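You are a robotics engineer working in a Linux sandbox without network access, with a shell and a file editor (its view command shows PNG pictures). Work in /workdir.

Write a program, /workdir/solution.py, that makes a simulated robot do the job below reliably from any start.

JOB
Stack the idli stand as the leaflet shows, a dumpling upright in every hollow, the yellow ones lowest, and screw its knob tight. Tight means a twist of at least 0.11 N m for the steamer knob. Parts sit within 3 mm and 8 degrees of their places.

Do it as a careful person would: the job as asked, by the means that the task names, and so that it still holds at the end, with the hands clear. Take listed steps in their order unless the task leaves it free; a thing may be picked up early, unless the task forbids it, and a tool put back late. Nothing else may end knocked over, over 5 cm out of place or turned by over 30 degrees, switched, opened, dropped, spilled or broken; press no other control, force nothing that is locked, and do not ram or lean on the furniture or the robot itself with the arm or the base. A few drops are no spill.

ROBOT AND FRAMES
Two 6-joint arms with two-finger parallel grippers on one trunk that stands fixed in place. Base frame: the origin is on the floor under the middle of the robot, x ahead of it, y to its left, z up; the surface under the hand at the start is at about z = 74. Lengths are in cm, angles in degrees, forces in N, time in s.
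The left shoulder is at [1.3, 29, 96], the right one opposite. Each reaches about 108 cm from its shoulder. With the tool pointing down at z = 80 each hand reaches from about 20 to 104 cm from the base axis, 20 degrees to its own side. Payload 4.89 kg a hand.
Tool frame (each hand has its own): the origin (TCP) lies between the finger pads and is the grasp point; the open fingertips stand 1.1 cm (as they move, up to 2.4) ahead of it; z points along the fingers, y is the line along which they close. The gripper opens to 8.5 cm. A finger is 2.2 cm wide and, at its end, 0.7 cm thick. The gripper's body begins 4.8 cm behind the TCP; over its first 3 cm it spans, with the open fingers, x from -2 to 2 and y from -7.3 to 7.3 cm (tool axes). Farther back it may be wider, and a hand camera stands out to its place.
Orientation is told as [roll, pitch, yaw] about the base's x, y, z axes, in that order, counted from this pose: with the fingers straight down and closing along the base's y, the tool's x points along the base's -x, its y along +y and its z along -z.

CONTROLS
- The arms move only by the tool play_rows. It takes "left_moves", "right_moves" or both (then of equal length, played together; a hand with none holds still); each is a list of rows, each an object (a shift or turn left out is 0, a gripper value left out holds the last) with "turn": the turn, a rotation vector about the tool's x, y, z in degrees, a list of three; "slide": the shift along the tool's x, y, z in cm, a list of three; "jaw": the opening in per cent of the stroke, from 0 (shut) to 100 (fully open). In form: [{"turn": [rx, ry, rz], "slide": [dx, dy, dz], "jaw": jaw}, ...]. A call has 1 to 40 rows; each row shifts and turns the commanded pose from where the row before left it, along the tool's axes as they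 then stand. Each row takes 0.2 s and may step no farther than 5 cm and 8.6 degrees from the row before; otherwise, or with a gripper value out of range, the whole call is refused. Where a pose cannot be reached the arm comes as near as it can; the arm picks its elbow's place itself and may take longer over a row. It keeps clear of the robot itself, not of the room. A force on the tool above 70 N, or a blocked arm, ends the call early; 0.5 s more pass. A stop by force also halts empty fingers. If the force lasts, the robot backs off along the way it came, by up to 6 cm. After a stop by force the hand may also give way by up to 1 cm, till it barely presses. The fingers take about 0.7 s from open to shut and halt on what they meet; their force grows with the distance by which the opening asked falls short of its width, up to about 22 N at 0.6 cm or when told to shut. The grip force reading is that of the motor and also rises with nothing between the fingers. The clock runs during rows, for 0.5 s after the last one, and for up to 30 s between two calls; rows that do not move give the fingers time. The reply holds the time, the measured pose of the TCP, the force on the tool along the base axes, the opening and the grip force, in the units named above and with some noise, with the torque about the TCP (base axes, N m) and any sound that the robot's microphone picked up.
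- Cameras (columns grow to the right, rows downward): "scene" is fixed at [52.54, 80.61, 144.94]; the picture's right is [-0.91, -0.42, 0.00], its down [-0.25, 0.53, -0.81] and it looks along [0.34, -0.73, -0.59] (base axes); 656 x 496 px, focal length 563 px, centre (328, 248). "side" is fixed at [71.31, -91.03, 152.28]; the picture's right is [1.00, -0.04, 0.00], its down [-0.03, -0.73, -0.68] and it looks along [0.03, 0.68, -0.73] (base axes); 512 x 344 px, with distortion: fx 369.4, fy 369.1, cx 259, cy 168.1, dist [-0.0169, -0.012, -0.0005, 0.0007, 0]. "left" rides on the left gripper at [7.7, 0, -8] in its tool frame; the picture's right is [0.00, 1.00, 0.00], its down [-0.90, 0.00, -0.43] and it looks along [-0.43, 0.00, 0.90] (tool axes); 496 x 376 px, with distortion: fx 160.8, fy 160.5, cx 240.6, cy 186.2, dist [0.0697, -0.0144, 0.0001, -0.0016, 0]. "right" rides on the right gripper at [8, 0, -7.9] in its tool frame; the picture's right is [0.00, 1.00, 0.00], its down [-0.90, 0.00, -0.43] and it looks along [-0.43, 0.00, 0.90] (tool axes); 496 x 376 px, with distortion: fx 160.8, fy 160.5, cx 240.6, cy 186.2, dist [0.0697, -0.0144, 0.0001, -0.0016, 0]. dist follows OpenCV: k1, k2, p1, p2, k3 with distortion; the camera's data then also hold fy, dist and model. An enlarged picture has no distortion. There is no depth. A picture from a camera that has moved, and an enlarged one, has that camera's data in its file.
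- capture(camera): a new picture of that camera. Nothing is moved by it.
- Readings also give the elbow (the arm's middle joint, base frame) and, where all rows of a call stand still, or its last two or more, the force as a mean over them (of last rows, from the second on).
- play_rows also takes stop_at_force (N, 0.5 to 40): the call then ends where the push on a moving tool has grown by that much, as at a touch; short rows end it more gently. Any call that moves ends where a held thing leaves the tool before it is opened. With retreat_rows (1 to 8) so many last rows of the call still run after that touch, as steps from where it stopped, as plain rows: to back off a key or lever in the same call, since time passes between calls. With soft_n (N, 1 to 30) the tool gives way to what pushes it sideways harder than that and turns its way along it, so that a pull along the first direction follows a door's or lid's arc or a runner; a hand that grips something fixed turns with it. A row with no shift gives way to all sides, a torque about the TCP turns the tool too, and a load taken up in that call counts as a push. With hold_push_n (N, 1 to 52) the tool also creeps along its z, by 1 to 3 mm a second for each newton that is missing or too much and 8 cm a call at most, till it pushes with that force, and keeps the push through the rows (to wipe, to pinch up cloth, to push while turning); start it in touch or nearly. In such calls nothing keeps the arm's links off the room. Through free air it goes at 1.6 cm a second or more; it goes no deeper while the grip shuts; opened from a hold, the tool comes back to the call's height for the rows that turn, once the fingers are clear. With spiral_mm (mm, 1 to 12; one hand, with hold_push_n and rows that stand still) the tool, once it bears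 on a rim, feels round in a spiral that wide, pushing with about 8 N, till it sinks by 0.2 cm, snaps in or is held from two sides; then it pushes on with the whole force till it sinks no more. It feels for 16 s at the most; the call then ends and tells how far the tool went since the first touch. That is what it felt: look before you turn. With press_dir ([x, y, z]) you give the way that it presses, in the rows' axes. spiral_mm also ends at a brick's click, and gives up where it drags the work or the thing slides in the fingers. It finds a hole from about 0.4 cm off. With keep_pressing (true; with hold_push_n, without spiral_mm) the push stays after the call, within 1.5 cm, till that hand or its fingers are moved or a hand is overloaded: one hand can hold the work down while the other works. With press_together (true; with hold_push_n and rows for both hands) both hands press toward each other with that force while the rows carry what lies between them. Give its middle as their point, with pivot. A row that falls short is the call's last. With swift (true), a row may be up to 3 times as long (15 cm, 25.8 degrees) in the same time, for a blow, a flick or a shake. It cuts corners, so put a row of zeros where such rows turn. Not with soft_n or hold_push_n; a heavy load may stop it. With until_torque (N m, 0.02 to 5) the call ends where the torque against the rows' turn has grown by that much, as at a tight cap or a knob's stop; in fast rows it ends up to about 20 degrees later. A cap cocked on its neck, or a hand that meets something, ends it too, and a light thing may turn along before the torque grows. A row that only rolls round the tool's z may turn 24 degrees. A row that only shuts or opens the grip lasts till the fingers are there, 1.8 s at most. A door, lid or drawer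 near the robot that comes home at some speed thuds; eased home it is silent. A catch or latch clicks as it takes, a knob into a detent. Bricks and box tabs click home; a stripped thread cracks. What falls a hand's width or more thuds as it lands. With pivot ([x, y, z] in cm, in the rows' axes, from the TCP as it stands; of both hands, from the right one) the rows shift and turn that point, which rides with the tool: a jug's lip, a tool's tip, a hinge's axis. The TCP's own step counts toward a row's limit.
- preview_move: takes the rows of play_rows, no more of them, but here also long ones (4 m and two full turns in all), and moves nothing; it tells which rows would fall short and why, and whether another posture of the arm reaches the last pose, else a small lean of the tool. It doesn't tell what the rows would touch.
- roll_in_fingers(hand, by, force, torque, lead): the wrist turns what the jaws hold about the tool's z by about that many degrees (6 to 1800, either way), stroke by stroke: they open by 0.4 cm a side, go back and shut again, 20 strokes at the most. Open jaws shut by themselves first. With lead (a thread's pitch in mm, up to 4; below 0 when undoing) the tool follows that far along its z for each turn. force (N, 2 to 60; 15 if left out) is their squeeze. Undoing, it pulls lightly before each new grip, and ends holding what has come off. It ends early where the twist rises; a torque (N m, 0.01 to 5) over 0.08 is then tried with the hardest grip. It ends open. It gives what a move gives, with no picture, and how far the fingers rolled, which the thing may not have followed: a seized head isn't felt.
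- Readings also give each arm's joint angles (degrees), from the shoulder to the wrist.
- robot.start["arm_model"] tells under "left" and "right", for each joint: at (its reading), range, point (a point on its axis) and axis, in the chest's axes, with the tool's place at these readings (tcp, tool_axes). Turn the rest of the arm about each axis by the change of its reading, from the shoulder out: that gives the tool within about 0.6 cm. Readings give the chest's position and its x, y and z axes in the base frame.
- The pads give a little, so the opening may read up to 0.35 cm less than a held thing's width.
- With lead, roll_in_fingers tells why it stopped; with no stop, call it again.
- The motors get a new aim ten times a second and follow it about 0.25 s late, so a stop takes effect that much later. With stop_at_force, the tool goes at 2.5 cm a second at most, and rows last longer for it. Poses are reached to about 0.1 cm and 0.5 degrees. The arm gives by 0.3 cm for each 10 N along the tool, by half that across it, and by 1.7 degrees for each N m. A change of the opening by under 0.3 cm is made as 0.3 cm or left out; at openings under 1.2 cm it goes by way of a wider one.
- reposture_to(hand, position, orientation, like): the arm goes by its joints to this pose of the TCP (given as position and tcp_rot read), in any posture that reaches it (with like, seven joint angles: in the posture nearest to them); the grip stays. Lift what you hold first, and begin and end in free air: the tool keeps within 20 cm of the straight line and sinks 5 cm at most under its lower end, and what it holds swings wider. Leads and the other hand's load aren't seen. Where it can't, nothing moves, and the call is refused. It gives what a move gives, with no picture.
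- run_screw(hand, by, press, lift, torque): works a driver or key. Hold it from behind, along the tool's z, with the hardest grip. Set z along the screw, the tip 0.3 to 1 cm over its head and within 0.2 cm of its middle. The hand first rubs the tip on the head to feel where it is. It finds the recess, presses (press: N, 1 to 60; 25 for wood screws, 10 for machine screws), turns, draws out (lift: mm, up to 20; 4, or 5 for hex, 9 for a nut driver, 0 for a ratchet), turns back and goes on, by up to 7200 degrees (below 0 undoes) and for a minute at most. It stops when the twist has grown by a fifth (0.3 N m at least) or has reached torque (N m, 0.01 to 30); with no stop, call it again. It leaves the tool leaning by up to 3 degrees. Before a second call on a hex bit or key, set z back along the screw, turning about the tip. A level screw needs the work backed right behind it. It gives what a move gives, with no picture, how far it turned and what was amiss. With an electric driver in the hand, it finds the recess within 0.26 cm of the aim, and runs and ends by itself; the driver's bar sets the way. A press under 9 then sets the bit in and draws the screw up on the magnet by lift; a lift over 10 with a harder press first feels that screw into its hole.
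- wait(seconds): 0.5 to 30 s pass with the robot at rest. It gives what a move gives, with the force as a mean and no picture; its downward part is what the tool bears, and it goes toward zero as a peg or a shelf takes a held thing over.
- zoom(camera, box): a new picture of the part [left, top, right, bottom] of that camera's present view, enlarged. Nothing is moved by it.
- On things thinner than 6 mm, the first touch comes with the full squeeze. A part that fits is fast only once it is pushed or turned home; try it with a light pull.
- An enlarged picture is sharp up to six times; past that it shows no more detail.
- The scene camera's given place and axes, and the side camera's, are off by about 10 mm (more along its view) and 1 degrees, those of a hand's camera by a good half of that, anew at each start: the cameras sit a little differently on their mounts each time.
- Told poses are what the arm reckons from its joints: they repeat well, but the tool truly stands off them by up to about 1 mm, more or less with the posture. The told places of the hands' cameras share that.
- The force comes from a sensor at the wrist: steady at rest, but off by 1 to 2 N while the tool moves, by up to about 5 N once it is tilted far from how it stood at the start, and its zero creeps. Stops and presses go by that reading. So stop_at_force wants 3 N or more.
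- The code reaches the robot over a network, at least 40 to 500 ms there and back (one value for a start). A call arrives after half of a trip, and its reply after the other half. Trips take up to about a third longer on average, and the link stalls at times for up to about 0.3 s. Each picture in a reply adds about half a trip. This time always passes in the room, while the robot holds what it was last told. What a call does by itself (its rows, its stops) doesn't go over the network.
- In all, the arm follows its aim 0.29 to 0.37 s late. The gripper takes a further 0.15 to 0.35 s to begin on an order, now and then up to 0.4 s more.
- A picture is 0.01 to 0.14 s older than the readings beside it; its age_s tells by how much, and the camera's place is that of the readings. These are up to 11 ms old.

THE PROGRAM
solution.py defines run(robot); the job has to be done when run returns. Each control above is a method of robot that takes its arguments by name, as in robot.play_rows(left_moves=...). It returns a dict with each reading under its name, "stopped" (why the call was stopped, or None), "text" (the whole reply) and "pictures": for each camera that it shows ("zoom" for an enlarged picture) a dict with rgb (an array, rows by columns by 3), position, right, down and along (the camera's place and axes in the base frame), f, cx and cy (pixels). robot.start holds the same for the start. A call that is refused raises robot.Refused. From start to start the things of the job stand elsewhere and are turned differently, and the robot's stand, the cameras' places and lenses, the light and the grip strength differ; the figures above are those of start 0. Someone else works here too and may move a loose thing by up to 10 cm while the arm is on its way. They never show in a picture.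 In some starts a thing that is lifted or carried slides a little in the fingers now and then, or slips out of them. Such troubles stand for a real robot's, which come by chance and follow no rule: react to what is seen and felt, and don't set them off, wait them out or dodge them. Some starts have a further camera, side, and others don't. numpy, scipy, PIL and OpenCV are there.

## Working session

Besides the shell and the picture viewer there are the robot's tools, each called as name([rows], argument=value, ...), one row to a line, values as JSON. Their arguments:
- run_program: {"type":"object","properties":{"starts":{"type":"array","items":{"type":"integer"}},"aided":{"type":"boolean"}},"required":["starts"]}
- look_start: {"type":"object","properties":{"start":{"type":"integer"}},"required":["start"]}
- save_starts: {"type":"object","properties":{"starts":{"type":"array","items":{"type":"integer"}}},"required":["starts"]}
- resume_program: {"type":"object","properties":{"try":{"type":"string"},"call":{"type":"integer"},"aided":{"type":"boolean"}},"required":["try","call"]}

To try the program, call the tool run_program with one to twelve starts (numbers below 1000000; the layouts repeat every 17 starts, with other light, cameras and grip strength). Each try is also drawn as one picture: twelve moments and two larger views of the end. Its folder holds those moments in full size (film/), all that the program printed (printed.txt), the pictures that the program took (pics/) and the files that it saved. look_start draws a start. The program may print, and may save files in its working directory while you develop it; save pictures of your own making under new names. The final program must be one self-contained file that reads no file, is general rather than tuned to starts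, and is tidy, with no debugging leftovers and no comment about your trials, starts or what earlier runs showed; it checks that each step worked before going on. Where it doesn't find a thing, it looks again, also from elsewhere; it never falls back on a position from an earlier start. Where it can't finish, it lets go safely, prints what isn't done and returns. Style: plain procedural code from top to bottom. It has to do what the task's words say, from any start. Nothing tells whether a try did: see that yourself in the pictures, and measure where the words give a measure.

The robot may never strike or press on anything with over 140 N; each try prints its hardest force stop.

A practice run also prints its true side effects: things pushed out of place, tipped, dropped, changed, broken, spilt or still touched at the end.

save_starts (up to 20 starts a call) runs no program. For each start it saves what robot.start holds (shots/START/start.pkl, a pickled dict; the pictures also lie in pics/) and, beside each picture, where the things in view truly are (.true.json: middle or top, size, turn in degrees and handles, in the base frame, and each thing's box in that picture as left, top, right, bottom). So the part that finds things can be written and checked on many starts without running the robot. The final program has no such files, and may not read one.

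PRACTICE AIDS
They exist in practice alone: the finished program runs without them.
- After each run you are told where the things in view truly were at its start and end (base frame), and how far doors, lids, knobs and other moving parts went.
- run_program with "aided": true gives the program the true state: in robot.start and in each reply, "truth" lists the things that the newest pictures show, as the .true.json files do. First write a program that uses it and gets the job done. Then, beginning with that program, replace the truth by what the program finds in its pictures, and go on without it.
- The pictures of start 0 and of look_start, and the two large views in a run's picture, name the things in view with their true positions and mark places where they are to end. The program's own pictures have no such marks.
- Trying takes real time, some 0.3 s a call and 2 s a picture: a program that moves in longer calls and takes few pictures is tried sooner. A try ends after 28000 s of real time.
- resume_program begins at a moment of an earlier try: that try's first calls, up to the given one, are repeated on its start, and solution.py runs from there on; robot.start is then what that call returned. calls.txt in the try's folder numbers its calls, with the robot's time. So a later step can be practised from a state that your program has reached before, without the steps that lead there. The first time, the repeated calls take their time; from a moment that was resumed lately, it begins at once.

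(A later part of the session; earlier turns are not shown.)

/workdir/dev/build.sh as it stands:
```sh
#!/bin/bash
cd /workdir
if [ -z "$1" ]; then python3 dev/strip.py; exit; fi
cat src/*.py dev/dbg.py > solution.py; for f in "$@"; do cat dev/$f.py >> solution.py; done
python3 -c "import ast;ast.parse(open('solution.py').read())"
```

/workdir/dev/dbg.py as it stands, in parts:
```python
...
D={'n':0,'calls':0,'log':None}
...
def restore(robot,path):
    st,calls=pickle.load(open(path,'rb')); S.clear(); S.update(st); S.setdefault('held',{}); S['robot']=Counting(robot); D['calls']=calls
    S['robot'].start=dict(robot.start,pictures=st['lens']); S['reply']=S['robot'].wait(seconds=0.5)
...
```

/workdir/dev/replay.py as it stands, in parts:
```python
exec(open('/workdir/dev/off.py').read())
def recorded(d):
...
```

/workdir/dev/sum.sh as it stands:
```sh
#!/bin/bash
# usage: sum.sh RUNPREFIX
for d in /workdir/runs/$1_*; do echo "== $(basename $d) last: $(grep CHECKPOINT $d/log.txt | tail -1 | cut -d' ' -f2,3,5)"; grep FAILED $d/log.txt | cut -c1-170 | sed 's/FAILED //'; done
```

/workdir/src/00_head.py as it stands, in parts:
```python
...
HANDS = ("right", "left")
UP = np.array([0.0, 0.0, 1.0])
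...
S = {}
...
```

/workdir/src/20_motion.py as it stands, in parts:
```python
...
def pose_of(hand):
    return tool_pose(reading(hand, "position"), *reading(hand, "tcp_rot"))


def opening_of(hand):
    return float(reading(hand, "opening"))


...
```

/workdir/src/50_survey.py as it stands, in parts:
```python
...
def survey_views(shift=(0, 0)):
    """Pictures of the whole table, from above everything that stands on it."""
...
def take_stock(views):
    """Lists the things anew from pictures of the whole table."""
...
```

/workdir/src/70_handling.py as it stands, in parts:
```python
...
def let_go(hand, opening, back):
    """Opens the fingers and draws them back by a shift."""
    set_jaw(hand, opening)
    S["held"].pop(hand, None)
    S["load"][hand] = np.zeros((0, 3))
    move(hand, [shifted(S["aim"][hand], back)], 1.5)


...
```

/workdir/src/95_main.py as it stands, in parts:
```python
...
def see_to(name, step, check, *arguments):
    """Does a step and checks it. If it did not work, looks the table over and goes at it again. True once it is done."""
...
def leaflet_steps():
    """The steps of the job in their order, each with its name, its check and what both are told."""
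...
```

View /tmp/v0.png

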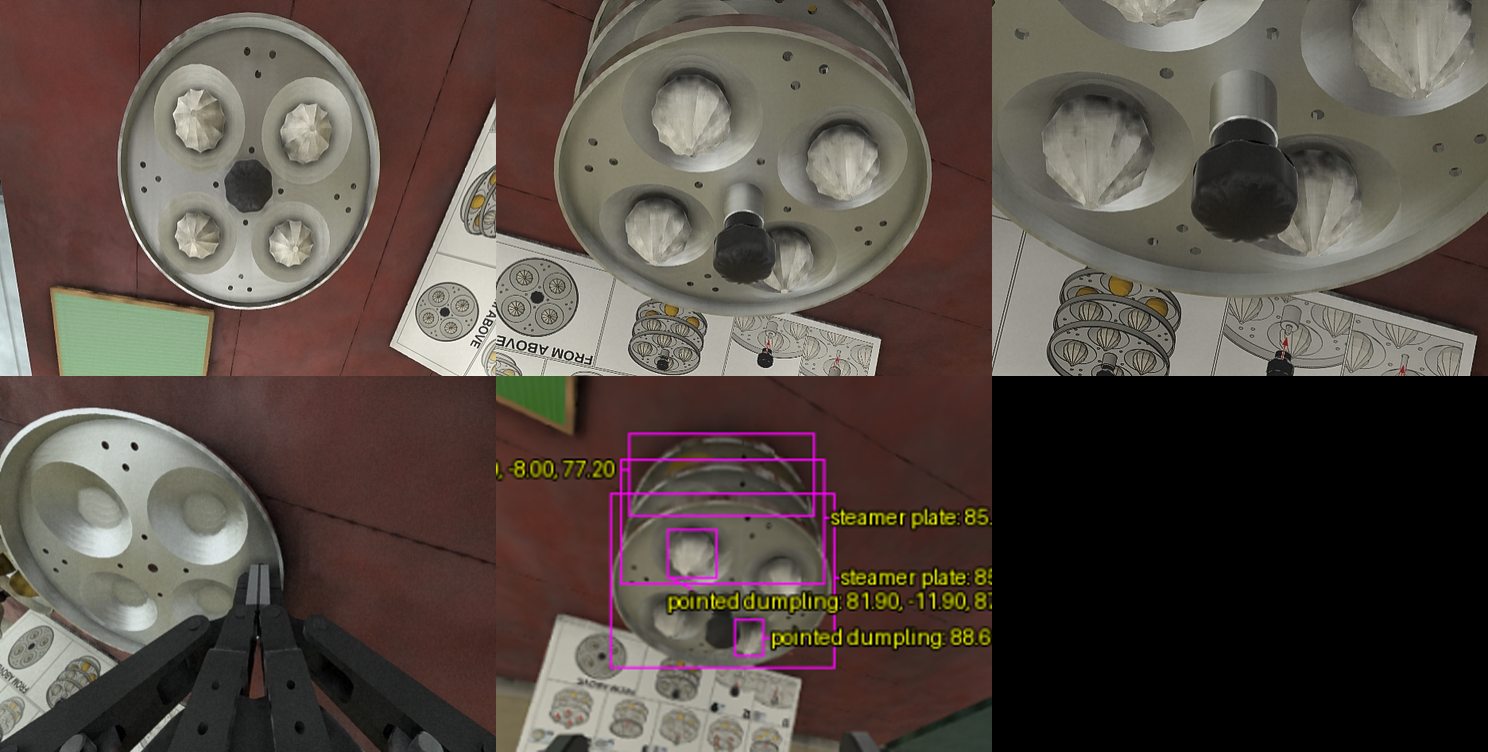

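```bash
cd /workdir; grep -n "c7[89][0-9] \|c8[0-4][0-9] " runs/051_start144/log.txt | cut -c1-190 | head -40
cat > dev/t7.py <<'E'

def run(robot):
    restore(robot,'/workdir/runs/051_start144/state_spacer_4.pkl')
    steps=leaflet_steps()[-2:]
    for hand in HANDS:
        S["aim"][hand]=pose_of(hand)
        let_go(hand,opening_of(hand)+0.0 if opening_of(hand)>2 else 2.0,3*UP)
    take_stock(survey_views())
    while steps and see_to(*steps[0]): steps.pop(0)
    print('left',[s[0] for s in steps])
E
dev/build.sh full t7; echo built
```

```text
322:359 c780 t1412 sight knob [-0.02  0.04  0.  ] 0.68
323:360 c784 t1418 squeeze 0 2.88 25.5
324:361 c785 t1420 carry [ 8  5  5  5 11 12 14 16 17 18 18 18 18 19 19 18 18 16  5  5  5]
325:362 c786 t1420 REPLY play_rows stopped in row 10 (right hand): the held thing left the tool; the comm [] [(0.0, 20.6, [0.2, 0.8, 0.6]), (3.0, 0.0, [0.5, -0.2, 0.6])]
326:363 c786 t1423 FAILED knob the right hand was stopped in row 10 (right hand): the held thing left the tool; the commanded pose is now the measured one 
327:364 c789 t1426 lost 
328:365 c813 t1469 stock [('fo', [82, -2]), ('kn', [89, -15]), ('st', [89, -15])]
329:366 c816 t1476 top plate 0.65 [0.04 0.02 0.03] 0.15 0.16
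330:367 c817 t1476 knob height [-0.11  0.21  0.51] 0.30
331:368 c823 t1487 rests [ 89.41 -14.58  75.67] [(0.69, 'knob', 67, 1.5), (0.61, 'knob', 67, 1.5), (0.59, 'short', 90, 2.0)]
332:370 c825 t1495 sight knob [-0.11 -0.02  0.  ] 0.69
333:371 c829 t1502 squeeze 0 2.88 25.8
334:372 c830 t1504 carry [ 8 13 17 17 18 18 18 18 18 17 16  5  5  5]
335:373 c835 t1515 put down 50.00 42.10 [66.   -6.   73.97]
336:374 c841 t1526 rests [65.2  -3.57 75.67] [(0.7, 'knob', 90, 1.4), (0.56, 'knob', 90, 1.4), (0.5, 'knob', 67, 1.5)]
337:376 c843 t1535 sight knob [0.   0.05 0.  ] 0.68
338:377 c847 t1541 squeeze 0 2.80 26.0
339:378 c848 t1543 carry [8 5 5 5 5 5 5 5 5 5 5 5 5]
built
```

resume_program(try="051_start144", call=786)

```text
start 144: the program ran to its end; ended at 1797 s after 116 calls; force stops 0; side effects: none; picture: runs/053_start144/film.png
truly, at the start (base frame, cm): steamer foot middle [81.9, -1.8, 81.9], turned -87.0 degrees; short spacer middle [59.1, 9.9, 75.0], turned -84.0 degrees; steamer plate middle [72.0, 17.0, 75.2], turned -90.0 degrees; round dumpling middle [70.0, -26.0, 76.5], turned 34.0 degrees; round dumpling middle [66.4, -0.1, 75.5], turned 129.0 degrees; round dumpling middle [80.1, -30.6, 76.5], turned -167.0 degrees; round dumpling middle [71.3, -15.1, 75.5], turned 39.0 degrees; long spacer middle [85.8, -12.1, 76.2], turned -86.0 degrees; steamer plate middle [81.7, 42.9, 75.2], turned -43.0 degrees; pointed dumpling middle [65.2, -43.2, 76.8], turned 128.0 degrees; pointed dumpling middle [96.2, -30.7, 75.8], turned -85.0 degrees; pointed dumpling middle [91.4, -24.7, 75.8], turned -167.0 degrees; pointed dumpling middle [63.5, -15.3, 75.8], turned -32.0 degrees; long spacer middle [95.1, -2.9, 76.2], turned -179.0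 degrees; steamer plate middle [92.0, 24.0, 75.2], turned -50.0 degrees; pointed dumpling middle [92.8, -14.9, 75.8], turned 157.0 degrees
truly, at the end (base frame, cm): steamer foot middle [81.8, -1.9, 81.9], turned -87.0 degrees; short spacer middle [81.8, -1.9, 87.9], turned -16.0 degrees; steamer plate middle [81.8, -2.0, 77.2], turned -89.0 degrees; round dumpling middle [78.1, 1.7, 77.8], turned 74.0 degrees; round dumpling middle [85.5, 1.8, 77.8], turned 110.0 degrees; round dumpling middle [85.5, -5.6, 77.8], turned 23.0 degrees; round dumpling middle [78.1, -5.7, 77.8], turned 51.0 degrees; long spacer middle [81.8, -1.9, 79.7], turned -93.0 degrees; steamer plate middle [81.8, -2.0, 86.6], turned 0.0 degrees; pointed dumpling middle [78.0, -5.7, 87.5], turned 129.0 degrees; pointed dumpling middle [85.4, -5.6, 82.8], turned 64.0 degrees; pointed dumpling middle [78.1, 1.8, 82.8], turned -148.0 degrees; pointed dumpling middle [77.9, -5.6, 82.8], turned -43.0 degrees; long spacer middle [81.8, -1.9, 84.4], turned -163.0 degrees; steamer plate middle [81.7, -1.9, 81.9], turned -90.0 degrees; pointed dumpling middle [85.4, 1.6, 82.8], turned 55.0 degrees
left []
```

```bash
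cd /workdir; grep -c "put down" runs/053_start144/log.txt; grep FAILED runs/053_start144/log.txt | cut -c1-150; dev/build.sh; cp solution.py /tmp/clean_053.py; dev/build.sh full; rm -rf /tmp/src_bak_054; cp -r src /tmp/src_bak_054; df -h /workdir | tail -1
```

```text
2
unused top: []
unused in take_stock ['old']
2222 lines; long: []
/dev/vda        252G   13G   69G  16% /
```

run_program(starts=[169,170,171,172,173,174,175,176,177,178])

```text
start 169: the program ran to its end; ended at 2197 s after 1006 calls; force stops 0; side effects: none; picture: runs/054_start169/film.png
truly, at the start (base frame, cm): steamer foot middle [83.7, 1.5, 81.9], turned -57.0 degrees; short spacer middle [71.7, -6.1, 75.0], turned -18.0 degrees; steamer plate middle [77.0, 22.0, 75.2], turned -90.0 degrees; round dumpling middle [102.3, -3.4, 75.5], turned -134.0 degrees; round dumpling middle [70.7, -15.3, 76.5], turned -58.0 degrees; round dumpling middle [105.2, -28.0, 75.5], turned 111.0 degrees; round dumpling middle [107.7, -35.6, 75.5], turned -84.0 degrees; long spacer middle [67.2, -6.8, 76.2], turned -18.0 degrees; steamer plate middle [80.7, 48.2, 75.2], turned -62.0 degrees; pointed dumpling middle [96.2, -11.9, 75.8], turned -71.0 degrees; pointed dumpling middle [101.2, 8.9, 75.8], turned 60.0 degrees; pointed dumpling middle [69.8, -22.2, 76.8], turned 34.0 degrees; pointed dumpling middle [79.2, -45.9, 75.8], turned -84.0 degrees; long spacer middle [71.7, 3.4, 76.2], turned 42.0 degrees; steamer plate middle [97.3, 30.2, 75.2], turned -46.0 degrees; pointed dumpling middle [68.2, -30.0, 76.8], turned -147.0 degrees
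truly, at the end (base frame, cm): steamer foot middle [83.9, 1.7, 81.9], turned -57.0 degrees; short spacer middle [84.0, 1.7, 76.2], turned -88.0 degrees; steamer plate middle [83.9, 1.6, 77.2], turned -139.0 degrees; round dumpling middle [84.2, 6.9, 77.8], turned 172.0 degrees; round dumpling middle [83.4, -3.5, 77.8], turned 88.0 degrees; round dumpling middle [78.7, 2.0, 77.8], turned 131.0 degrees; round dumpling middle [89.0, 1.3, 77.8], turned 44.0 degrees; long spacer middle [83.9, 1.6, 84.4], turned -97.0 degrees; steamer plate middle [83.9, 1.7, 86.6], turned -50.0 degrees; pointed dumpling middle [84.4, 6.8, 82.8], turned -154.0 degrees; pointed dumpling middle [83.5, -3.5, 82.8], turned 140.0 degrees; pointed dumpling middle [89.0, 1.2, 82.8], turned 54.0 degrees; pointed dumpling middle [78.8, 2.1, 87.5], turned -15.0 degrees; long spacer middle [84.0, 1.7, 79.7], turned 37.0 degrees; steamer plate middle [83.9, 1.6, 81.9], turned -50.0 degrees; pointed dumpling middle [84.4, 6.8, 87.5], turned 74.0 degrees
plate 1: it is not as it should be
knob: the right hand was stopped in row 13 (right hand): the held thing left the tool; the commanded pose is now the measured one
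knob: the right hand met something: stopped in row 3 (right hand): the force on the tool changed by as much as was asked; the commanded pose now lies on the row's line, as far along as the tool got

start 170: the program ran to its end; ended at 2040 s after 1121 calls; force stops 0; side effects: none; picture: runs/054_start170/film.png
truly, at the start (base frame, cm): steamer foot middle [86.6, -7.2, 81.9], turned 18.0 degrees; short spacer middle [70.5, -18.5, 75.0], turned -94.0 degrees; steamer plate middle [72.0, 12.0, 75.2], turned -90.0 degrees; round dumpling middle [98.2, -28.6, 75.5], turned 39.0 degrees; round dumpling middle [72.6, -57.6, 75.5], turned 130.0 degrees; round dumpling middle [81.9, -19.3, 75.5], turned 109.0 degrees; round dumpling middle [65.6, -43.8, 76.5], turned -2.0 degrees; long spacer middle [68.5, -12.4, 76.2], turned -59.0 degrees; steamer plate middle [83.3, 35.9, 75.2], turned -42.0 degrees; pointed dumpling middle [63.9, -57.3, 75.8], turned -39.0 degrees; pointed dumpling middle [74.4, -10.6, 75.8], turned 70.0 degrees; pointed dumpling middle [89.9, -43.9, 75.8], turned 61.0 degrees; pointed dumpling middle [96.1, -21.8, 75.8], turned -81.0 degrees; long spacer middle [74.6, -5.1, 76.2], turned -52.0 degrees; steamer plate middle [92.0, 19.0, 75.2], turned -50.0 degrees; pointed dumpling middle [100.6, -35.7, 75.8], turned 7.0 degrees
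truly, at the end (base frame, cm): steamer foot middle [86.4, -7.4, 81.9], turned 13.0 degrees; short spacer middle [86.3, -7.4, 76.2], turned -108.0 degrees; steamer plate middle [86.4, -7.4, 77.2], turned -95.0 degrees; round dumpling middle [82.4, -10.6, 77.8], turned 23.0 degrees; round dumpling middle [89.7, -11.5, 77.8], turned -61.0 degrees; round dumpling middle [90.4, -4.1, 77.8], turned -16.0 degrees; round dumpling middle [83.1, -3.4, 77.8], turned 172.0 degrees; long spacer middle [86.4, -7.5, 84.4], turned -33.0 degrees; steamer plate middle [86.4, -7.4, 86.6], turned -6.0 degrees; pointed dumpling middle [89.8, -11.5, 87.5], turned -76.0 degrees; pointed dumpling middle [90.3, -4.0, 82.8], turned -125.0 degrees; pointed dumpling middle [90.6, -4.1, 87.5], turned -76.0 degrees; pointed dumpling middle [82.5, -10.8, 82.8], turned -8.0 degrees; long spacer middle [86.4, -7.4, 79.7], turned -73.0 degrees; steamer plate middle [86.4, -7.4, 81.9], turned -96.0 degrees; pointed dumpling middle [89.6, -11.4, 82.8], turned -1.0 degrees
spacer 1: a thing is no longer where it was seen
dumplings of plate 1: the right hand does not hold its part
dumplings of plate 2: the right hand does not hold its part
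dumplings of plate 2: the right hand does not hold its part
knob: the right hand was stopped in row 19 (right hand): the held thing left the tool; the commanded pose is now the measured one

start 171: the program ran to its end; ended at 1596 s after 852 calls; force stops 0; side effects: none; picture: runs/054_start171/film.png
truly, at the start (base frame, cm): steamer foot middle [88.2, -2.8, 81.9], turned 175.0 degrees; short spacer middle [102.4, -15.0, 75.0], turned 132.0 degrees; steamer plate middle [72.0, 17.0, 75.2], turned -90.0 degrees; round dumpling middle [75.7, 3.7, 75.5], turned 145.0 degrees; round dumpling middle [75.6, -8.4, 75.5], turned 70.0 degrees; round dumpling middle [99.7, -8.0, 75.5], turned 38.0 degrees; round dumpling middle [73.9, -31.6, 76.5], turned 105.0 degrees; long spacer middle [64.9, -9.2, 76.2], turned -176.0 degrees; steamer plate middle [76.8, 41.2, 75.2], turned -95.0 degrees; pointed dumpling middle [81.9, -29.2, 76.8], turned 145.0 degrees; pointed dumpling middle [91.6, -28.4, 75.8], turned -108.0 degrees; pointed dumpling middle [69.9, -37.4, 76.8], turned -154.0 degrees; pointed dumpling middle [108.5, -37.5, 75.8], turned 1.0 degrees; long spacer middle [66.7, 4.3, 76.2], turned -98.0 degrees; steamer plate middle [92.0, 24.0, 75.2], turned -50.0 degrees; pointed dumpling middle [81.9, -51.6, 75.8], turned -156.0 degrees
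truly, at the end (base frame, cm): steamer foot middle [84.5, -6.1, 81.9], turned 175.0 degrees; short spacer middle [84.5, -6.1, 76.2], turned 135.0 degrees; steamer plate middle [84.5, -6.1, 77.2], turned -91.0 degrees; round dumpling middle [88.4, -2.5, 77.8], turned 175.0 degrees; round dumpling middle [80.9, -9.7, 77.8], turned 77.0 degrees; round dumpling middle [88.2, -9.8, 77.8], turned 147.0 degrees; round dumpling middle [80.9, -2.5, 77.8], turned -136.0 degrees; long spacer middle [84.5, -6.1, 79.7], turned 159.0 degrees; steamer plate middle [84.5, -6.2, 86.6], turned -90.0 degrees; pointed dumpling middle [80.8, -9.8, 82.8], turned 145.0 degrees; pointed dumpling middle [80.8, -2.5, 82.8], turned 101.0 degrees; pointed dumpling middle [88.2, -9.9, 82.8], turned -6.0 degrees; pointed dumpling middle [88.3, -2.6, 87.5], turned -22.0 degrees; long spacer middle [84.5, -6.1, 84.4], turned -73.0 degrees; steamer plate middle [84.5, -6.2, 81.9], turned -90.0 degrees; pointed dumpling middle [80.8, -2.5, 87.5], turned -88.0 degrees

start 172: the program ran to its end; ended at 1704 s after 846 calls; force stops 0; side effects: none; picture: runs/054_start172/film.png
truly, at the start (base frame, cm): steamer foot middle [83.4, 7.8, 81.9], turned -96.0 degrees; short spacer middle [68.1, 6.9, 75.0], turned -33.0 degrees; steamer plate middle [72.0, 27.0, 75.2], turned -90.0 degrees; round dumpling middle [96.3, 4.5, 75.5], turned 10.0 degrees; round dumpling middle [90.2, -4.3, 75.5], turned 136.0 degrees; round dumpling middle [62.5, 5.1, 75.5], turned 94.0 degrees; round dumpling middle [59.4, -11.5, 75.6], turned 123.0 degrees; long spacer middle [63.4, 10.5, 76.2], turned 121.0 degrees; steamer plate middle [75.1, 47.9, 75.2], turned -78.0 degrees; pointed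 dumpling middle [68.7, -14.2, 76.8], turned 53.0 degrees; pointed dumpling middle [72.5, -25.9, 76.8], turned 76.0 degrees; pointed dumpling middle [91.3, -10.9, 75.8], turned 16.0 degrees; pointed dumpling middle [83.0, -31.0, 76.8], turned 73.0 degrees; long spacer middle [70.1, 2.5, 76.2], turned 93.0 degrees; steamer plate middle [105.8, 35.3, 75.2], turned -168.0 degrees; pointed dumpling middle [81.5, -42.9, 75.8], turned -131.0 degrees
truly, at the end (base frame, cm): steamer foot middle [83.1, 7.9, 81.9], turned -98.0 degrees; short spacer middle [83.1, 7.9, 87.9], turned 13.0 degrees; steamer plate middle [83.1, 7.8, 77.2], turned -90.0 degrees; round dumpling middle [86.8, 4.1, 77.8], turned 37.0 degrees; round dumpling middle [86.8, 11.5, 77.8], turned -45.0 degrees; round dumpling middle [79.3, 4.2, 77.8], turned 104.0 degrees; round dumpling middle [79.5, 11.6, 77.8], turned 3.0 degrees; long spacer middle [83.1, 7.9, 84.4], turned 131.0 degrees; steamer plate middle [83.1, 7.9, 86.6], turned -90.0 degrees; pointed dumpling middle [79.4, 11.5, 82.8], turned -118.0 degrees; pointed dumpling middle [86.8, 4.1, 82.8], turned 45.0 degrees; pointed dumpling middle [79.4, 4.1, 82.8], turned 15.0 degrees; pointed dumpling middle [86.8, 11.6, 87.5], turned -140.0 degrees; long spacer middle [83.1, 8.0, 79.7], turned 101.0 degrees; steamer plate middle [83.1, 7.8, 81.9], turned 180.0 degrees; pointed dumpling middle [86.8, 4.2, 87.5], turned -163.0 degrees

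start 173: the program ran to its end; ended at 1521 s after 789 calls; force stops 0; side effects: none; picture: runs/054_start173/film.png
truly, at the start (base frame, cm): steamer foot middle [91.9, -3.8, 81.9], turned 106.0 degrees; short spacer middle [85.4, -16.4, 75.0], turned 58.0 degrees; steamer plate middle [71.5, 6.8, 75.2], turned -91.0 degrees; round dumpling middle [94.6, -24.1, 75.5], turned 4.0 degrees; round dumpling middle [78.3, -10.8, 75.5], turned 134.0 degrees; round dumpling middle [72.7, -53.2, 75.5], turned 163.0 degrees; round dumpling middle [79.6, -47.8, 76.5], turned 9.0 degrees; long spacer middle [77.1, -19.7, 76.2], turned -168.0 degrees; steamer plate middle [75.8, 35.4, 75.2], turned -67.0 degrees; pointed dumpling middle [99.3, -41.3, 75.8], turned -155.0 degrees; pointed dumpling middle [74.8, -41.5, 76.8], turned 118.0 degrees; pointed dumpling middle [67.8, -33.9, 76.8], turned -59.0 degrees; pointed dumpling middle [82.5, -54.2, 75.8], turned 60.0 degrees; long spacer middle [65.3, -18.9, 76.2], turned -35.0 degrees; steamer plate middle [92.0, 19.0, 75.2], turned -50.0 degrees; pointed dumpling middle [66.0, -53.1, 75.8], turned -165.0 degrees
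truly, at the end (base frame, cm): steamer foot middle [86.1, -7.7, 81.9], turned 105.0 degrees; short spacer middle [86.1, -7.8, 87.9], turned -130.0 degrees; steamer plate middle [86.1, -7.8, 77.2], turned -92.0 degrees; round dumpling middle [82.5, -4.0, 77.8], turned 24.0 degrees; round dumpling middle [89.6, -11.6, 77.8], turned -145.0 degrees; round dumpling middle [89.9, -4.2, 77.8], turned -106.0 degrees; round dumpling middle [82.2, -11.4, 77.8], turned 48.0 degrees; long spacer middle [86.1, -7.7, 79.7], turned 167.0 degrees; steamer plate middle [86.0, -7.7, 86.6], turned -92.0 degrees; pointed dumpling middle [82.5, -3.9, 87.5], turned -124.0 degrees; pointed dumpling middle [89.9, -4.3, 82.8], turned 167.0 degrees; pointed dumpling middle [82.1, -11.2, 82.8], turned 0.0 degrees; pointed dumpling middle [82.2, -11.3, 87.5], turned 160.0 degrees; long spacer middle [86.1, -7.8, 84.4], turned 47.0 degrees; steamer plate middle [86.1, -7.6, 81.9], turned -93.0 degrees; pointed dumpling middle [89.7, -4.1, 87.5], turned 123.0 degrees

start 174: the program ran to its end; ended at 1713 s after 824 calls; force stops 0; side effects: none; picture: runs/054_start174/film.png
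truly, at the start (base frame, cm): steamer foot middle [75.6, -2.1, 81.9], turned 177.0 degrees; short spacer middle [79.5, -12.0, 75.0], turned 169.0 degrees; steamer plate middle [72.0, 17.0, 75.2], turned -90.0 degrees; round dumpling middle [74.3, -46.7, 76.5], turned 13.0 degrees; round dumpling middle [89.7, -4.0, 75.5], turned 48.0 degrees; round dumpling middle [88.3, -14.6, 75.5], turned -44.0 degrees; round dumpling middle [66.0, -53.8, 75.5], turned 42.0 degrees; long spacer middle [70.5, -13.4, 76.2], turned 134.0 degrees; steamer plate middle [81.2, 42.3, 75.2], turned -63.0 degrees; pointed dumpling middle [66.8, -29.9, 76.8], turned -91.0 degrees; pointed dumpling middle [100.2, -39.4, 75.8], turned -98.0 degrees; pointed dumpling middle [78.2, -20.9, 76.8], turned -45.0 degrees; pointed dumpling middle [98.6, -32.9, 75.8], turned 73.0 degrees; long spacer middle [61.9, -11.1, 76.2], turned -33.0 degrees; steamer plate middle [92.0, 24.0, 75.2], turned -50.0 degrees; pointed dumpling middle [68.8, -50.6, 75.6], turned -28.0 degrees
truly, at the end (base frame, cm): steamer foot middle [75.7, -2.0, 81.9], turned 175.0 degrees; short spacer middle [75.7, -2.0, 87.9], turned -23.0 degrees; steamer plate middle [75.8, -2.0, 77.2], turned -92.0 degrees; round dumpling middle [72.1, 1.9, 77.8], turned 139.0 degrees; round dumpling middle [72.0, -5.4, 77.8], turned 26.0 degrees; round dumpling middle [79.6, 1.6, 77.8], turned -178.0 degrees; round dumpling middle [79.2, -5.7, 77.8], turned 81.0 degrees; long spacer middle [75.7, -1.9, 79.7], turned 141.0 degrees; steamer plate middle [75.7, -2.0, 86.6], turned -92.0 degrees; pointed dumpling middle [72.3, 2.0, 82.8], turned 79.0 degrees; pointed dumpling middle [72.1, 1.8, 87.5], turned -70.0 degrees; pointed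 dumpling middle [79.7, 1.6, 82.8], turned 124.0 degrees; pointed dumpling middle [79.6, 1.6, 87.5], turned 62.0 degrees; long spacer middle [75.7, -1.9, 84.4], turned -30.0 degrees; steamer plate middle [75.7, -2.0, 81.9], turned -92.0 degrees; pointed dumpling middle [79.2, -6.1, 87.5], turned 102.0 degrees

start 175: the program ran to its end; ended at 1631 s after 787 calls; force stops 0; side effects: none; picture: runs/054_start175/film.png
truly, at the start (base frame, cm): steamer foot middle [73.9, -13.6, 81.9], turned -90.0 degrees; short spacer middle [92.1, 8.2, 75.0], turned 65.0 degrees; steamer plate middle [74.0, 10.7, 75.2], turned -91.0 degrees; round dumpling middle [73.8, -2.3, 75.5], turned 89.0 degrees; round dumpling middle [94.0, -28.4, 75.5], turned 169.0 degrees; round dumpling middle [89.1, -19.6, 75.5], turned -40.0 degrees; round dumpling middle [78.7, -29.7, 76.5], turned 21.0 degrees; long spacer middle [83.6, -7.6, 76.2], turned 9.0 degrees; steamer plate middle [76.6, 36.6, 75.2], turned -93.0 degrees; pointed dumpling middle [96.4, -18.0, 75.8], turned -121.0 degrees; pointed dumpling middle [85.1, -36.9, 76.0], turned -162.0 degrees; pointed dumpling middle [65.4, -44.2, 76.8], turned -123.0 degrees; pointed dumpling middle [62.7, -23.1, 76.8], turned -173.0 degrees; long spacer middle [90.3, -6.1, 76.2], turned 0.0 degrees; steamer plate middle [98.0, 27.5, 75.2], turned -88.0 degrees; pointed dumpling middle [97.0, -41.1, 75.8], turned -10.0 degrees
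truly, at the end (base frame, cm): steamer foot middle [73.5, -13.6, 81.9], turned -93.0 degrees; short spacer middle [73.5, -13.6, 87.9], turned 44.0 degrees; steamer plate middle [73.5, -13.6, 77.2], turned -96.0 degrees; round dumpling middle [70.2, -9.5, 77.8], turned 84.0 degrees; round dumpling middle [77.7, -10.3, 77.8], turned 5.0 degrees; round dumpling middle [76.7, -17.7, 77.8], turned -46.0 degrees; round dumpling middle [69.4, -16.8, 77.8], turned 95.0 degrees; long spacer middle [73.5, -13.6, 84.4], turned 0.0 degrees; steamer plate middle [73.4, -13.6, 86.6], turned -96.0 degrees; pointed dumpling middle [76.8, -17.5, 82.8], turned 64.0 degrees; pointed dumpling middle [69.5, -16.9, 82.8], turned 37.0 degrees; pointed dumpling middle [70.2, -9.5, 87.5], turned -95.0 degrees; pointed dumpling middle [70.4, -9.6, 82.8], turned -176.0 degrees; long spacer middle [73.4, -13.6, 79.7], turned 4.0 degrees; steamer plate middle [73.5, -13.6, 81.9], turned -96.0 degrees; pointed dumpling middle [76.7, -17.6, 87.5], turned -173.0 degrees

start 176: the program ran to its end; ended at 1974 s after 986 calls; force stops 0; side effects: none; picture: runs/054_start176/film.png
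truly, at the start (base frame, cm): steamer foot middle [96.7, -11.8, 81.9], turned 169.0 degrees; short spacer middle [84.4, -3.5, 75.0], turned 81.0 degrees; steamer plate middle [72.0, 7.0, 75.2], turned -90.0 degrees; round dumpling middle [72.7, -22.2, 75.5], turned -135.0 degrees; round dumpling middle [73.3, -67.1, 75.5], turned -49.0 degrees; round dumpling middle [94.9, -33.5, 75.5], turned -180.0 degrees; round dumpling middle [89.6, -25.1, 75.5], turned 123.0 degrees; long spacer middle [63.9, -6.4, 76.2], turned 174.0 degrees; steamer plate middle [76.7, 29.4, 75.2], turned -75.0 degrees; pointed dumpling middle [68.6, -43.7, 76.8], turned 60.0 degrees; pointed dumpling middle [70.2, -15.8, 75.8], turned -77.0 degrees; pointed dumpling middle [96.0, -56.8, 75.8], turned 98.0 degrees; pointed dumpling middle [82.5, -59.8, 75.8], turned -38.0 degrees; long spacer middle [64.5, -22.3, 76.2], turned 97.0 degrees; steamer plate middle [92.0, 14.0, 75.2], turned -50.0 degrees; pointed dumpling middle [77.4, -16.2, 75.8], turned 82.0 degrees
truly, at the end (base frame, cm): steamer foot middle [85.7, -7.8, 81.9], turned 168.0 degrees; short spacer middle [85.7, -7.9, 76.2], turned 73.0 degrees; steamer plate middle [85.7, -7.9, 77.2], turned -91.0 degrees; round dumpling middle [82.0, -11.5, 77.8], turned -175.0 degrees; round dumpling middle [89.2, -11.5, 77.8], turned -49.0 degrees; round dumpling middle [82.0, -4.1, 77.8], turned 0.0 degrees; round dumpling middle [89.5, -4.2, 77.8], turned 110.0 degrees; long spacer middle [85.7, -7.8, 79.7], turned 89.0 degrees; steamer plate middle [85.8, -7.9, 86.6], turned -92.0 degrees; pointed dumpling middle [82.3, -4.2, 87.5], turned 120.0 degrees; pointed dumpling middle [82.1, -11.4, 82.8], turned -40.0 degrees; pointed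 dumpling middle [82.0, -11.5, 87.5], turned 148.0 degrees; pointed dumpling middle [89.7, -4.4, 87.5], turned 30.0 degrees; long spacer middle [85.7, -7.9, 84.4], turned 21.0 degrees; steamer plate middle [85.8, -7.9, 81.9], turned -92.0 degrees; pointed dumpling middle [89.7, -4.3, 82.8], turned -110.0 degrees
room for the stand: a thing is no longer where it was seen
knob: the right hand was stopped in row 17 (right hand): the held thing left the tool; the commanded pose is now the measured one

start 177: the program ran to its end; ended at 1769 s after 829 calls; force stops 0; side effects: none; picture: runs/054_start177/film.png
truly, at the start (base frame, cm): steamer foot middle [73.5, -3.5, 81.9], turned 4.0 degrees; short spacer middle [61.3, -10.4, 75.0], turned 21.0 degrees; steamer plate middle [71.4, 16.4, 75.2], turned -91.0 degrees; round dumpling middle [60.7, -26.4, 75.6], turned 84.0 degrees; round dumpling middle [97.6, -10.8, 75.5], turned -31.0 degrees; round dumpling middle [90.3, -40.1, 75.5], turned 0.0 degrees; round dumpling middle [78.9, -54.9, 75.5], turned -140.0 degrees; long spacer middle [86.8, -2.9, 76.2], turned -67.0 degrees; steamer plate middle [78.3, 40.4, 75.2], turned -38.0 degrees; pointed dumpling middle [87.9, -10.2, 75.8], turned 35.0 degrees; pointed dumpling middle [79.0, -26.5, 76.8], turned 36.0 degrees; pointed dumpling middle [85.7, -46.6, 75.8], turned -34.0 degrees; pointed dumpling middle [70.7, -35.0, 76.8], turned -174.0 degrees; long spacer middle [62.4, -2.6, 76.2], turned -129.0 degrees; steamer plate middle [92.0, 24.0, 75.2], turned -50.0 degrees; pointed dumpling middle [94.8, -34.2, 75.8], turned 150.0 degrees
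truly, at the end (base frame, cm): steamer foot middle [73.5, -3.3, 81.9], turned 6.0 degrees; short spacer middle [73.5, -3.4, 76.2], turned -9.0 degrees; steamer plate middle [73.6, -3.3, 77.2], turned -91.0 degrees; round dumpling middle [77.1, -7.0, 77.8], turned 101.0 degrees; round dumpling middle [70.0, 0.4, 77.8], turned -180.0 degrees; round dumpling middle [69.8, -6.9, 77.8], turned 23.0 degrees; round dumpling middle [77.3, 0.3, 77.8], turned 51.0 degrees; long spacer middle [73.6, -3.4, 79.7], turned -64.0 degrees; steamer plate middle [73.5, -3.4, 86.6], turned -1.0 degrees; pointed dumpling middle [69.9, 0.5, 82.8], turned -6.0 degrees; pointed dumpling middle [69.8, -7.0, 82.8], turned 20.0 degrees; pointed dumpling middle [69.6, -6.9, 87.5], turned -52.0 degrees; pointed dumpling middle [77.2, 0.2, 82.8], turned -84.0 degrees; long spacer middle [73.5, -3.3, 84.4], turned 38.0 degrees; steamer plate middle [73.5, -3.4, 81.9], turned -91.0 degrees; pointed dumpling middle [69.9, 0.4, 87.5], turned 179.0 degrees

start 178: the program ran to its end; ended at 1740 s after 903 calls; force stops 0; side effects: none; picture: runs/054_start178/film.png
truly, at the start (base frame, cm): steamer foot middle [81.9, -1.8, 81.9], turned -87.0 degrees; short spacer middle [59.1, 9.9, 75.0], turned -84.0 degrees; steamer plate middle [72.0, 17.0, 75.2], turned -90.0 degrees; round dumpling middle [70.0, -26.0, 76.5], turned 34.0 degrees; round dumpling middle [66.4, -0.1, 75.5], turned 129.0 degrees; round dumpling middle [80.1, -30.6, 76.5], turned -167.0 degrees; round dumpling middle [71.3, -15.1, 75.5], turned 39.0 degrees; long spacer middle [85.8, -12.1, 76.2], turned -86.0 degrees; steamer plate middle [81.7, 42.9, 75.2], turned -43.0 degrees; pointed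 dumpling middle [65.2, -43.2, 76.8], turned 128.0 degrees; pointed dumpling middle [96.2, -30.7, 75.8], turned -85.0 degrees; pointed dumpling middle [91.4, -24.7, 75.8], turned -167.0 degrees; pointed dumpling middle [63.5, -15.3, 75.8], turned -32.0 degrees; long spacer middle [95.1, -2.9, 76.2], turned -179.0 degrees; steamer plate middle [92.0, 24.0, 75.2], turned -50.0 degrees; pointed dumpling middle [92.8, -14.9, 75.8], turned 157.0 degrees
truly, at the end (base frame, cm): steamer foot middle [82.0, -1.4, 81.9], turned -92.0 degrees; short spacer middle [82.0, -1.5, 87.9], turned -31.0 degrees; steamer plate middle [82.1, -1.4, 77.2], turned -95.0 degrees; round dumpling middle [78.8, 2.6, 77.8], turned 80.0 degrees; round dumpling middle [86.0, 2.1, 77.8], turned 104.0 degrees; round dumpling middle [85.4, -5.3, 77.8], turned 18.0 degrees; round dumpling middle [78.0, -4.8, 77.8], turned 3.0 degrees; long spacer middle [82.0, -1.5, 79.7], turned 18.0 degrees; steamer plate middle [82.0, -1.5, 86.6], turned -7.0 degrees; pointed dumpling middle [78.1, -4.4, 87.5], turned -146.0 degrees; pointed dumpling middle [85.5, -5.4, 82.8], turned -70.0 degrees; pointed dumpling middle [78.8, 2.5, 82.8], turned -151.0 degrees; pointed dumpling middle [78.1, -4.8, 82.8], turned -39.0 degrees; long spacer middle [82.0, -1.5, 84.4], turned -168.0 degrees; steamer plate middle [82.1, -1.5, 81.9], turned -95.0 degrees; pointed dumpling middle [86.1, 1.9, 82.8], turned 52.0 degrees
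dumplings of plate 2: a thing is no longer where it was seen
knob: the left hand was stopped in row 6 (left hand): the held thing left the tool; the commanded pose is now the measured one
```

```bash
cd /workdir; dev/sum.sh 054; ls runs/054_start178 | grep -v "^v[0-9]\|^state"; grep -n " set \|CHECKPOINT" runs/054_start178/log.txt | tail -32 | cut -c1-150
```

```text
== 054_start169 last: c1003 t2188 tightening
48 c124 t259 plate 1 it is not as it should be 
371 c815 t1679 knob the right hand was stopped in row 13 (right hand): the held thing left the tool; the commanded pose is now the measured one 
392 c870 t1772 knob the right hand met something: stopped in row 3 (right hand): the force on the tool changed by as much as was asked; the commanded pose now lies
== 054_start170 last: c1118 t2034 tightening
18 c74 t146 spacer 1 a thing is no longer where it was seen 
118 c306 t547 dumplings of plate 1 the right hand does not hold its part 
251 c609 t1062 dumplings of plate 2 the right hand does not hold its part 
274 c667 t1148 dumplings of plate 2 the right hand does not hold its part 
446 c1006 t1703 knob the right hand was stopped in row 19 (right hand): the held thing left the tool; the commanded pose is now the measured one 
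== 054_start171 last: c849 t1589 tightening
== 054_start172 last: c843 t1697 tightening
== 054_start173 last: c786 t1514 tightening
== 054_start174 last: c821 t1704 tightening
== 054_start175 last: c784 t1624 tightening
== 054_start176 last: c983 t1967 tightening
19 c81 t177 room for the stand a thing is no longer where it was seen 
391 c868 t1602 knob the right hand was stopped in row 17 (right hand): the held thing left the tool; the commanded pose is now the measured one 
== 054_start177 last: c826 t1762 tightening
== 054_start178 last: c900 t1733 tightening
170 c393 t726 dumplings of plate 2 a thing is no longer where it was seen 
369 c804 t1424 knob the left hand was stopped in row 6 (left hand): the held thing left the tool; the commanded pose is now the measured one 
calls.txt
drift.txt
film
film.png
log.txt
pics
printed.txt
solution.py
180:210 c489 t871 set [78.18  1.97 82.26] [0.1  0.07 0.  ] 0.59 True
181:211 c489 t871 CHECKPOINT d3p2
191:224 c519 t920 set [85.55 -5.4  82.27] [0.11 0.13 0.  ] 0.51 True
192:225 c519 t920 CHECKPOINT d4p2
195:228 c521 t920 set [85.56 -5.39 82.27] [0.1  0.12 0.  ] 0.49 True
198:231 c524 t923 set [85.57  1.96 82.29] [0.07 0.01 0.  ] 0.55 True
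201:234 c527 t925 set [78.19  1.96 82.27] [0.16 0.02 0.  ] 0.50 True
204:237 c530 t927 set [78.18 -5.42 82.29] [0.04 0.09 0.  ] 0.55 True
205:238 c530 t927 CHECKPOINT full2
216:251 c557 t972 CHECKPOINT spacer_3
232:267 c589 t1036 CHECKPOINT plate_3
242:280 c619 t1086 set [85.53  2.07 86.97] [0.11 0.14 0.  ] 0.57 True
243:281 c619 t1086 CHECKPOINT d1p3
253:294 c649 t1138 set [78.08 -5.18 86.96] [0.18 0.13 0.  ] 0.56 True
261:302 c670 t1170 set [78.09 -5.2  86.97] [0.   0.23 0.  ] 0.56 True
262:303 c670 t1170 CHECKPOINT d2p3
273:316 c701 t1231 set [78.26  2.2  86.95] [-0.03  0.11  0.  ] 0.62 True
274:317 c701 t1231 CHECKPOINT d3p3
284:330 c732 t1286 set [85.39 -5.4  86.98] [0.09 0.15 0.  ] 0.53 True
285:331 c732 t1286 CHECKPOINT d4p3
288:334 c734 t1286 set [85.4  -5.41 86.98] [0.1  0.19 0.  ] 0.52 True
291:337 c737 t1289 set [85.62  1.95 86.98] [0.16 0.05 0.  ] 0.54 True
294:340 c740 t1292 set [78.26  2.21 86.97] [ 0.1  -0.09  0.  ] 0.54 True
297:343 c743 t1294 set [78.08 -5.17 86.97] [0.04 0.17 0.  ] 0.57 True
298:344 c743 t1294 CHECKPOINT full3
309:357 c772 t1348 CHECKPOINT spacer_4
326:376 c837 t1472 set [85.43 -5.38 86.99] [0.1  0.15 0.  ] 0.53 True
329:379 c840 t1474 set [85.66  1.95 87.  ] [0.14 0.11 0.  ] 0.54 True
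332:382 c843 t1476 set [78.27  2.2  86.96] [ 0.08 -0.06  0.  ] 0.51 True
335:385 c846 t1479 set [78.04 -5.16 86.98] [0.04 0.11 0.  ] 0.56 True
351:402 c882 t1593 CHECKPOINT knob
361:412 c900 t1733 CHECKPOINT tightening
```

```bash
cd /workdir; python3 - <<'E'
import glob,re,numpy as np
first={'round':[],'pointed':[]};final={'round':[],'pointed':[]}
for d in sorted(glob.glob('runs/05[014]_*')):
    L=open(d+'/log.txt').read().split('\n')
    sets=[];new=True
    for l in L:
        m=re.search(r' set \[(.*?)\] \[(.*?)\] (\S+) (\w+)',l)
        if m:
            p=np.array(m.group(1).split(),float);o=np.array(m.group(2).split(),float)
            k='round' if p[2]<79 else 'pointed'
            sets.append((k,o))
            if new and m.group(4)=='True': first[k].append(o[:2]); new=False
        if ' fit ' in l: new=True
        if 'CHECKPOINT full' in l:
            for k,o in sets[-4:]: final[k].append(o[:2])
for n,D in(('first',first),('final',final)):
    for k,v in D.items():
        v=np.array(v);r=np.hypot(*v.T);print(n,k,len(v),v.mean(0).round(3),v.std(0).round(3),np.percentile(r,[50,75,90,95,99,100]).round(2))
E
```

```text
first round 123 [0.009 0.009] [0.07 0.06] [0.06 0.1  0.13 0.14 0.32 0.36]
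first pointed 232 [0.052 0.036] [0.069 0.076] [0.1  0.14 0.18 0.2  0.24 0.33]
final round 120 [0.011 0.012] [0.062 0.05 ] [0.06 0.1  0.12 0.15 0.17 0.18]
final pointed 228 [0.072 0.026] [0.074 0.083] [0.12 0.16 0.2  0.23 0.29 0.33]
```

```bash
cd /workdir; cat > /tmp/chk.py <<'E'
import numpy as np,re
T={169:{82.8:((83.9,1.6,-50),[(84.4,6.8),(83.5,-3.5),(89.0,1.2)]),87.5:((83.9,1.7,-50),[(78.8,2.1),(84.4,6.8)])},
170:{82.8:((86.4,-7.4,-96),[(90.3,-4.0),(82.5,-10.8),(89.6,-11.4)]),87.5:((86.4,-7.4,-6),[(89.8,-11.5),(90.6,-4.1)])},
171:{82.8:((84.5,-6.2,-90),[(80.8,-9.8),(80.8,-2.5),(88.2,-9.9)]),87.5:((84.5,-6.2,-90),[(88.3,-2.6),(80.8,-2.5)])},
172:{82.8:((83.1,7.8,180),[(79.4,11.5),(86.8,4.1),(79.4,4.1)]),87.5:((83.1,7.9,-90),[(86.8,11.6),(86.8,4.2)])},
173:{82.8:((86.1,-7.6,-93),[(89.9,-4.3),(82.1,-11.2)]),87.5:((86.0,-7.7,-92),[(82.5,-3.9),(82.2,-11.3),(89.7,-4.1)])},
174:{82.8:((75.7,-2.0,-92),[(72.3,2.0),(79.7,1.6)]),87.5:((75.7,-2.0,-92),[(72.1,1.8),(79.6,1.6),(79.2,-6.1)])},
175:{82.8:((73.5,-13.6,-96),[(76.8,-17.5),(69.5,-16.9),(70.4,-9.6)]),87.5:((73.4,-13.6,-96),[(70.2,-9.5),(76.7,-17.6)])},
176:{82.8:((85.8,-7.9,-92),[(82.1,-11.4),(89.7,-4.3)]),87.5:((85.8,-7.9,-92),[(82.3,-4.2),(82.0,-11.5),(89.7,-4.4)])},
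177:{82.8:((73.5,-3.4,-91),[(69.9,0.5),(69.8,-7.0),(77.2,0.2)]),87.5:((73.5,-3.4,-1),[(69.6,-6.9),(69.9,0.4)])},
178:{82.8:((82.1,-1.5,-95),[(85.5,-5.4),(78.8,2.5),(78.1,-4.8),(86.1,1.9)]),87.5:((82.0,-1.5,-7),[(78.1,-4.4)])}}
A=[]
for s,t in T.items():
    L=open('runs/054_start%d/log.txt'%s).read().split('\n');sets=[];fin={}
    for l in L:
        m=re.search(r' set \[(.*?)\] \[(.*?)\] (\S+) (\w+)',l)
        if m: sets.append((np.array(m.group(1).split(),float),np.array(m.group(2).split(),float)))
        if 'CHECKPOINT full2' in l: fin[82.8]=sets[-4:]
        if 'CHECKPOINT full3' in l: fin[87.5]=sets[-4:]
    for z,((x,y,a),ds) in t.items():
        for d in ds:
            H=[np.array([x,y])+5.2*np.array([np.cos(np.radians(a+45+90*k)),np.sin(np.radians(a+45+90*k))]) for k in range(4)]
            o=min((d-h for h in H),key=np.linalg.norm)
            p,m=min(fin[z],key=lambda q:np.linalg.norm(q[0][:2]-d))
            A.append([*o,*m[:2],z])
            if np.linalg.norm(o)>0.19 or np.linalg.norm(m)>0.19: print(s,z,d,o.round(2),m[:2])
A=np.array(A)
for z in(82.8,87.5):
    B=A[A[:,4]==z];print(z,len(B),B.mean(0).round(3),B.std(0).round(3),(B[:,:2]-B[:,2:4]).std(0).round(3))
E
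python3 /tmp/chk.py
```

```text
169 82.8 (84.4, 6.8) [0.05 0.02] [0.2  0.02]
170 82.8 (90.3, -4.0) [-0.14  0.13] [-0.12  0.04]
170 82.8 (82.5, -10.8) [ 0.14 -0.13] [ 0.13 -0.04]
172 82.8 (79.4, 11.5) [-0.02  0.02] [0.12 0.29]
173 82.8 (89.9, -4.3) [-0.06 -0.18] [-0.05 -0.1 ]
174 82.8 (72.3, 2.0) [0.15 0.2 ] [0.1  0.19]
174 82.8 (79.7, 1.6) [0.2  0.05] [0.22 0.06]
174 87.5 (79.2, -6.1) [-0.05 -0.3 ] [ 0.04 -0.2 ]
175 82.8 (76.8, -17.5) [0.03 0.14] [0.04 0.25]
176 82.8 (82.1, -11.4) [0.1  0.05] [0.2  0.08]
177 87.5 (69.6, -6.9) [-0.16  0.11] [-0.04  0.1 ]
178 87.5 (78.1, -4.4) [0.2 0.3] [0.04 0.17]
82.8 28 [2.10e-02 2.60e-02 7.30e-02 5.30e-02 8.28e+01] [0.083 0.082 0.092 0.088 0.   ] [0.064 0.084]
87.5 22 [ 3.60e-02 -4.00e-03  5.70e-02  2.20e-02  8.75e+01] [0.082 0.106 0.059 0.08  0.   ] [0.065 0.058]
```

```bash
cd /workdir; cat dev/off.py; cat > /tmp/chk2.py <<'E'
exec(open('/workdir/dev/off.py').read())
import re,glob
src=open('/tmp/chk.py').read(); exec(src[:src.index('A=[]')])
rows=[]
for s,t in T.items():
    d='/workdir/runs/054_start%d'%s
    L=open(d+'/log.txt').read().split('\n');sets=[];fin={}
    for l in L:
        m=re.search(r'^(\d+) .* set \[(.*?)\] \[(.*?)\] (\S+) (\w+)',l)
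        if m: sets.append((int(m.group(1)),np.array(m.group(2).split(),float),np.array(m.group(3).split(),float)))
        if 'CHECKPOINT full2' in l: fin[82.8]=sets[-4:]
        if 'CHECKPOINT full3' in l: fin[87.5]=sets[-4:]
    for z,((x,y,a),ds) in t.items():
        for dd in ds:
            H=[np.array([x,y])+5.2*np.array([np.cos(np.radians(a+45+90*k)),np.sin(np.radians(a+45+90*k))]) for k in range(4)]
            o=min((dd-h for h in H),key=np.linalg.norm)
            n,p,m=min(fin[z],key=lambda q:np.linalg.norm(q[1][:2]-dd))
            rows.append((d+'/v%03d_set.pkl'%n,o,z))
import pickle; pickle.dump(rows,open('/tmp/rows.pkl','wb')); print(len(rows))
E
python3 /tmp/chk2.py
```

```text
import glob,pickle,sys,json,os
_src=''.join(open(f).read() for f in sorted(glob.glob('/workdir/src/*.py')))
exec(compile(_src,'src','exec'))
drift=checkpoint=trace=save_quiet=lambda *a:None
np.set_printoptions(precision=2,suppress=True,linewidth=200)
S.update(table=74.0,things=[],tiers=[],stack=1.2,load={h:np.zeros((0,3)) for h in HANDS},shoulder={'left':np.array([1.3,29,96]),'right':np.array([1.3,-29,96])})
def load(f):
    v=pickle.load(open(f,'rb')); v['raw']=cv2.imdecode(v['png'],1)[:,:,::-1]; _r=(v["raw"]/v.get("white",1)).astype(np.float32); v["rgb"]=np.where(v["raw"]<250,_r,_r.max(-1,keepdims=True)); v['free']=free_of_hand(v); return v
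def bgr(v): return np.ascontiguousarray(np.clip(v['rgb'],0,255).astype(np.uint8)[:,:,::-1])
def mont(ims,cols,out='/tmp/v0.png',sc=1):
    h=max(i.shape[0] for i in ims);w=max(i.shape[1] for i in ims)
    ims=[cv2.copyMakeBorder(i,0,h-i.shape[0],0,w-i.shape[1],0) for i in ims]
    while len(ims)%cols: ims.append(ims[0]*0)
    m=np.vstack([np.hstack(ims[i:i+cols]) for i in range(0,len(ims),cols)])
    if sc!=1: m=cv2.resize(m,None,fx=sc,fy=sc,interpolation=cv2.INTER_AREA if sc<1 else cv2.INTER_CUBIC)
    cv2.imwrite(out,m)
def lastrun(): return sorted(glob.glob('/workdir/runs/*'),key=os.path.getmtime)[-1]
STARTS=(17,18,19,20,21,22,23,24,27,28,29,30)
def cload(st,name):
    v=load('/workdir/runs/009_start%d/%s.pkl'%(st,name)); err,w=pickle.load(open('/workdir/dev/cal.pkl','rb'))[st,v['hand']]
    v['camera']=v['told']@err; v['rgb']=v['rgb']/w.astype(np.float32); v['free']=free_of_hand(v); return v
def truth(st): return pickle.load(open('/workdir/runs/009_start%d/truth.pkl'%st,'rb'))
50
```

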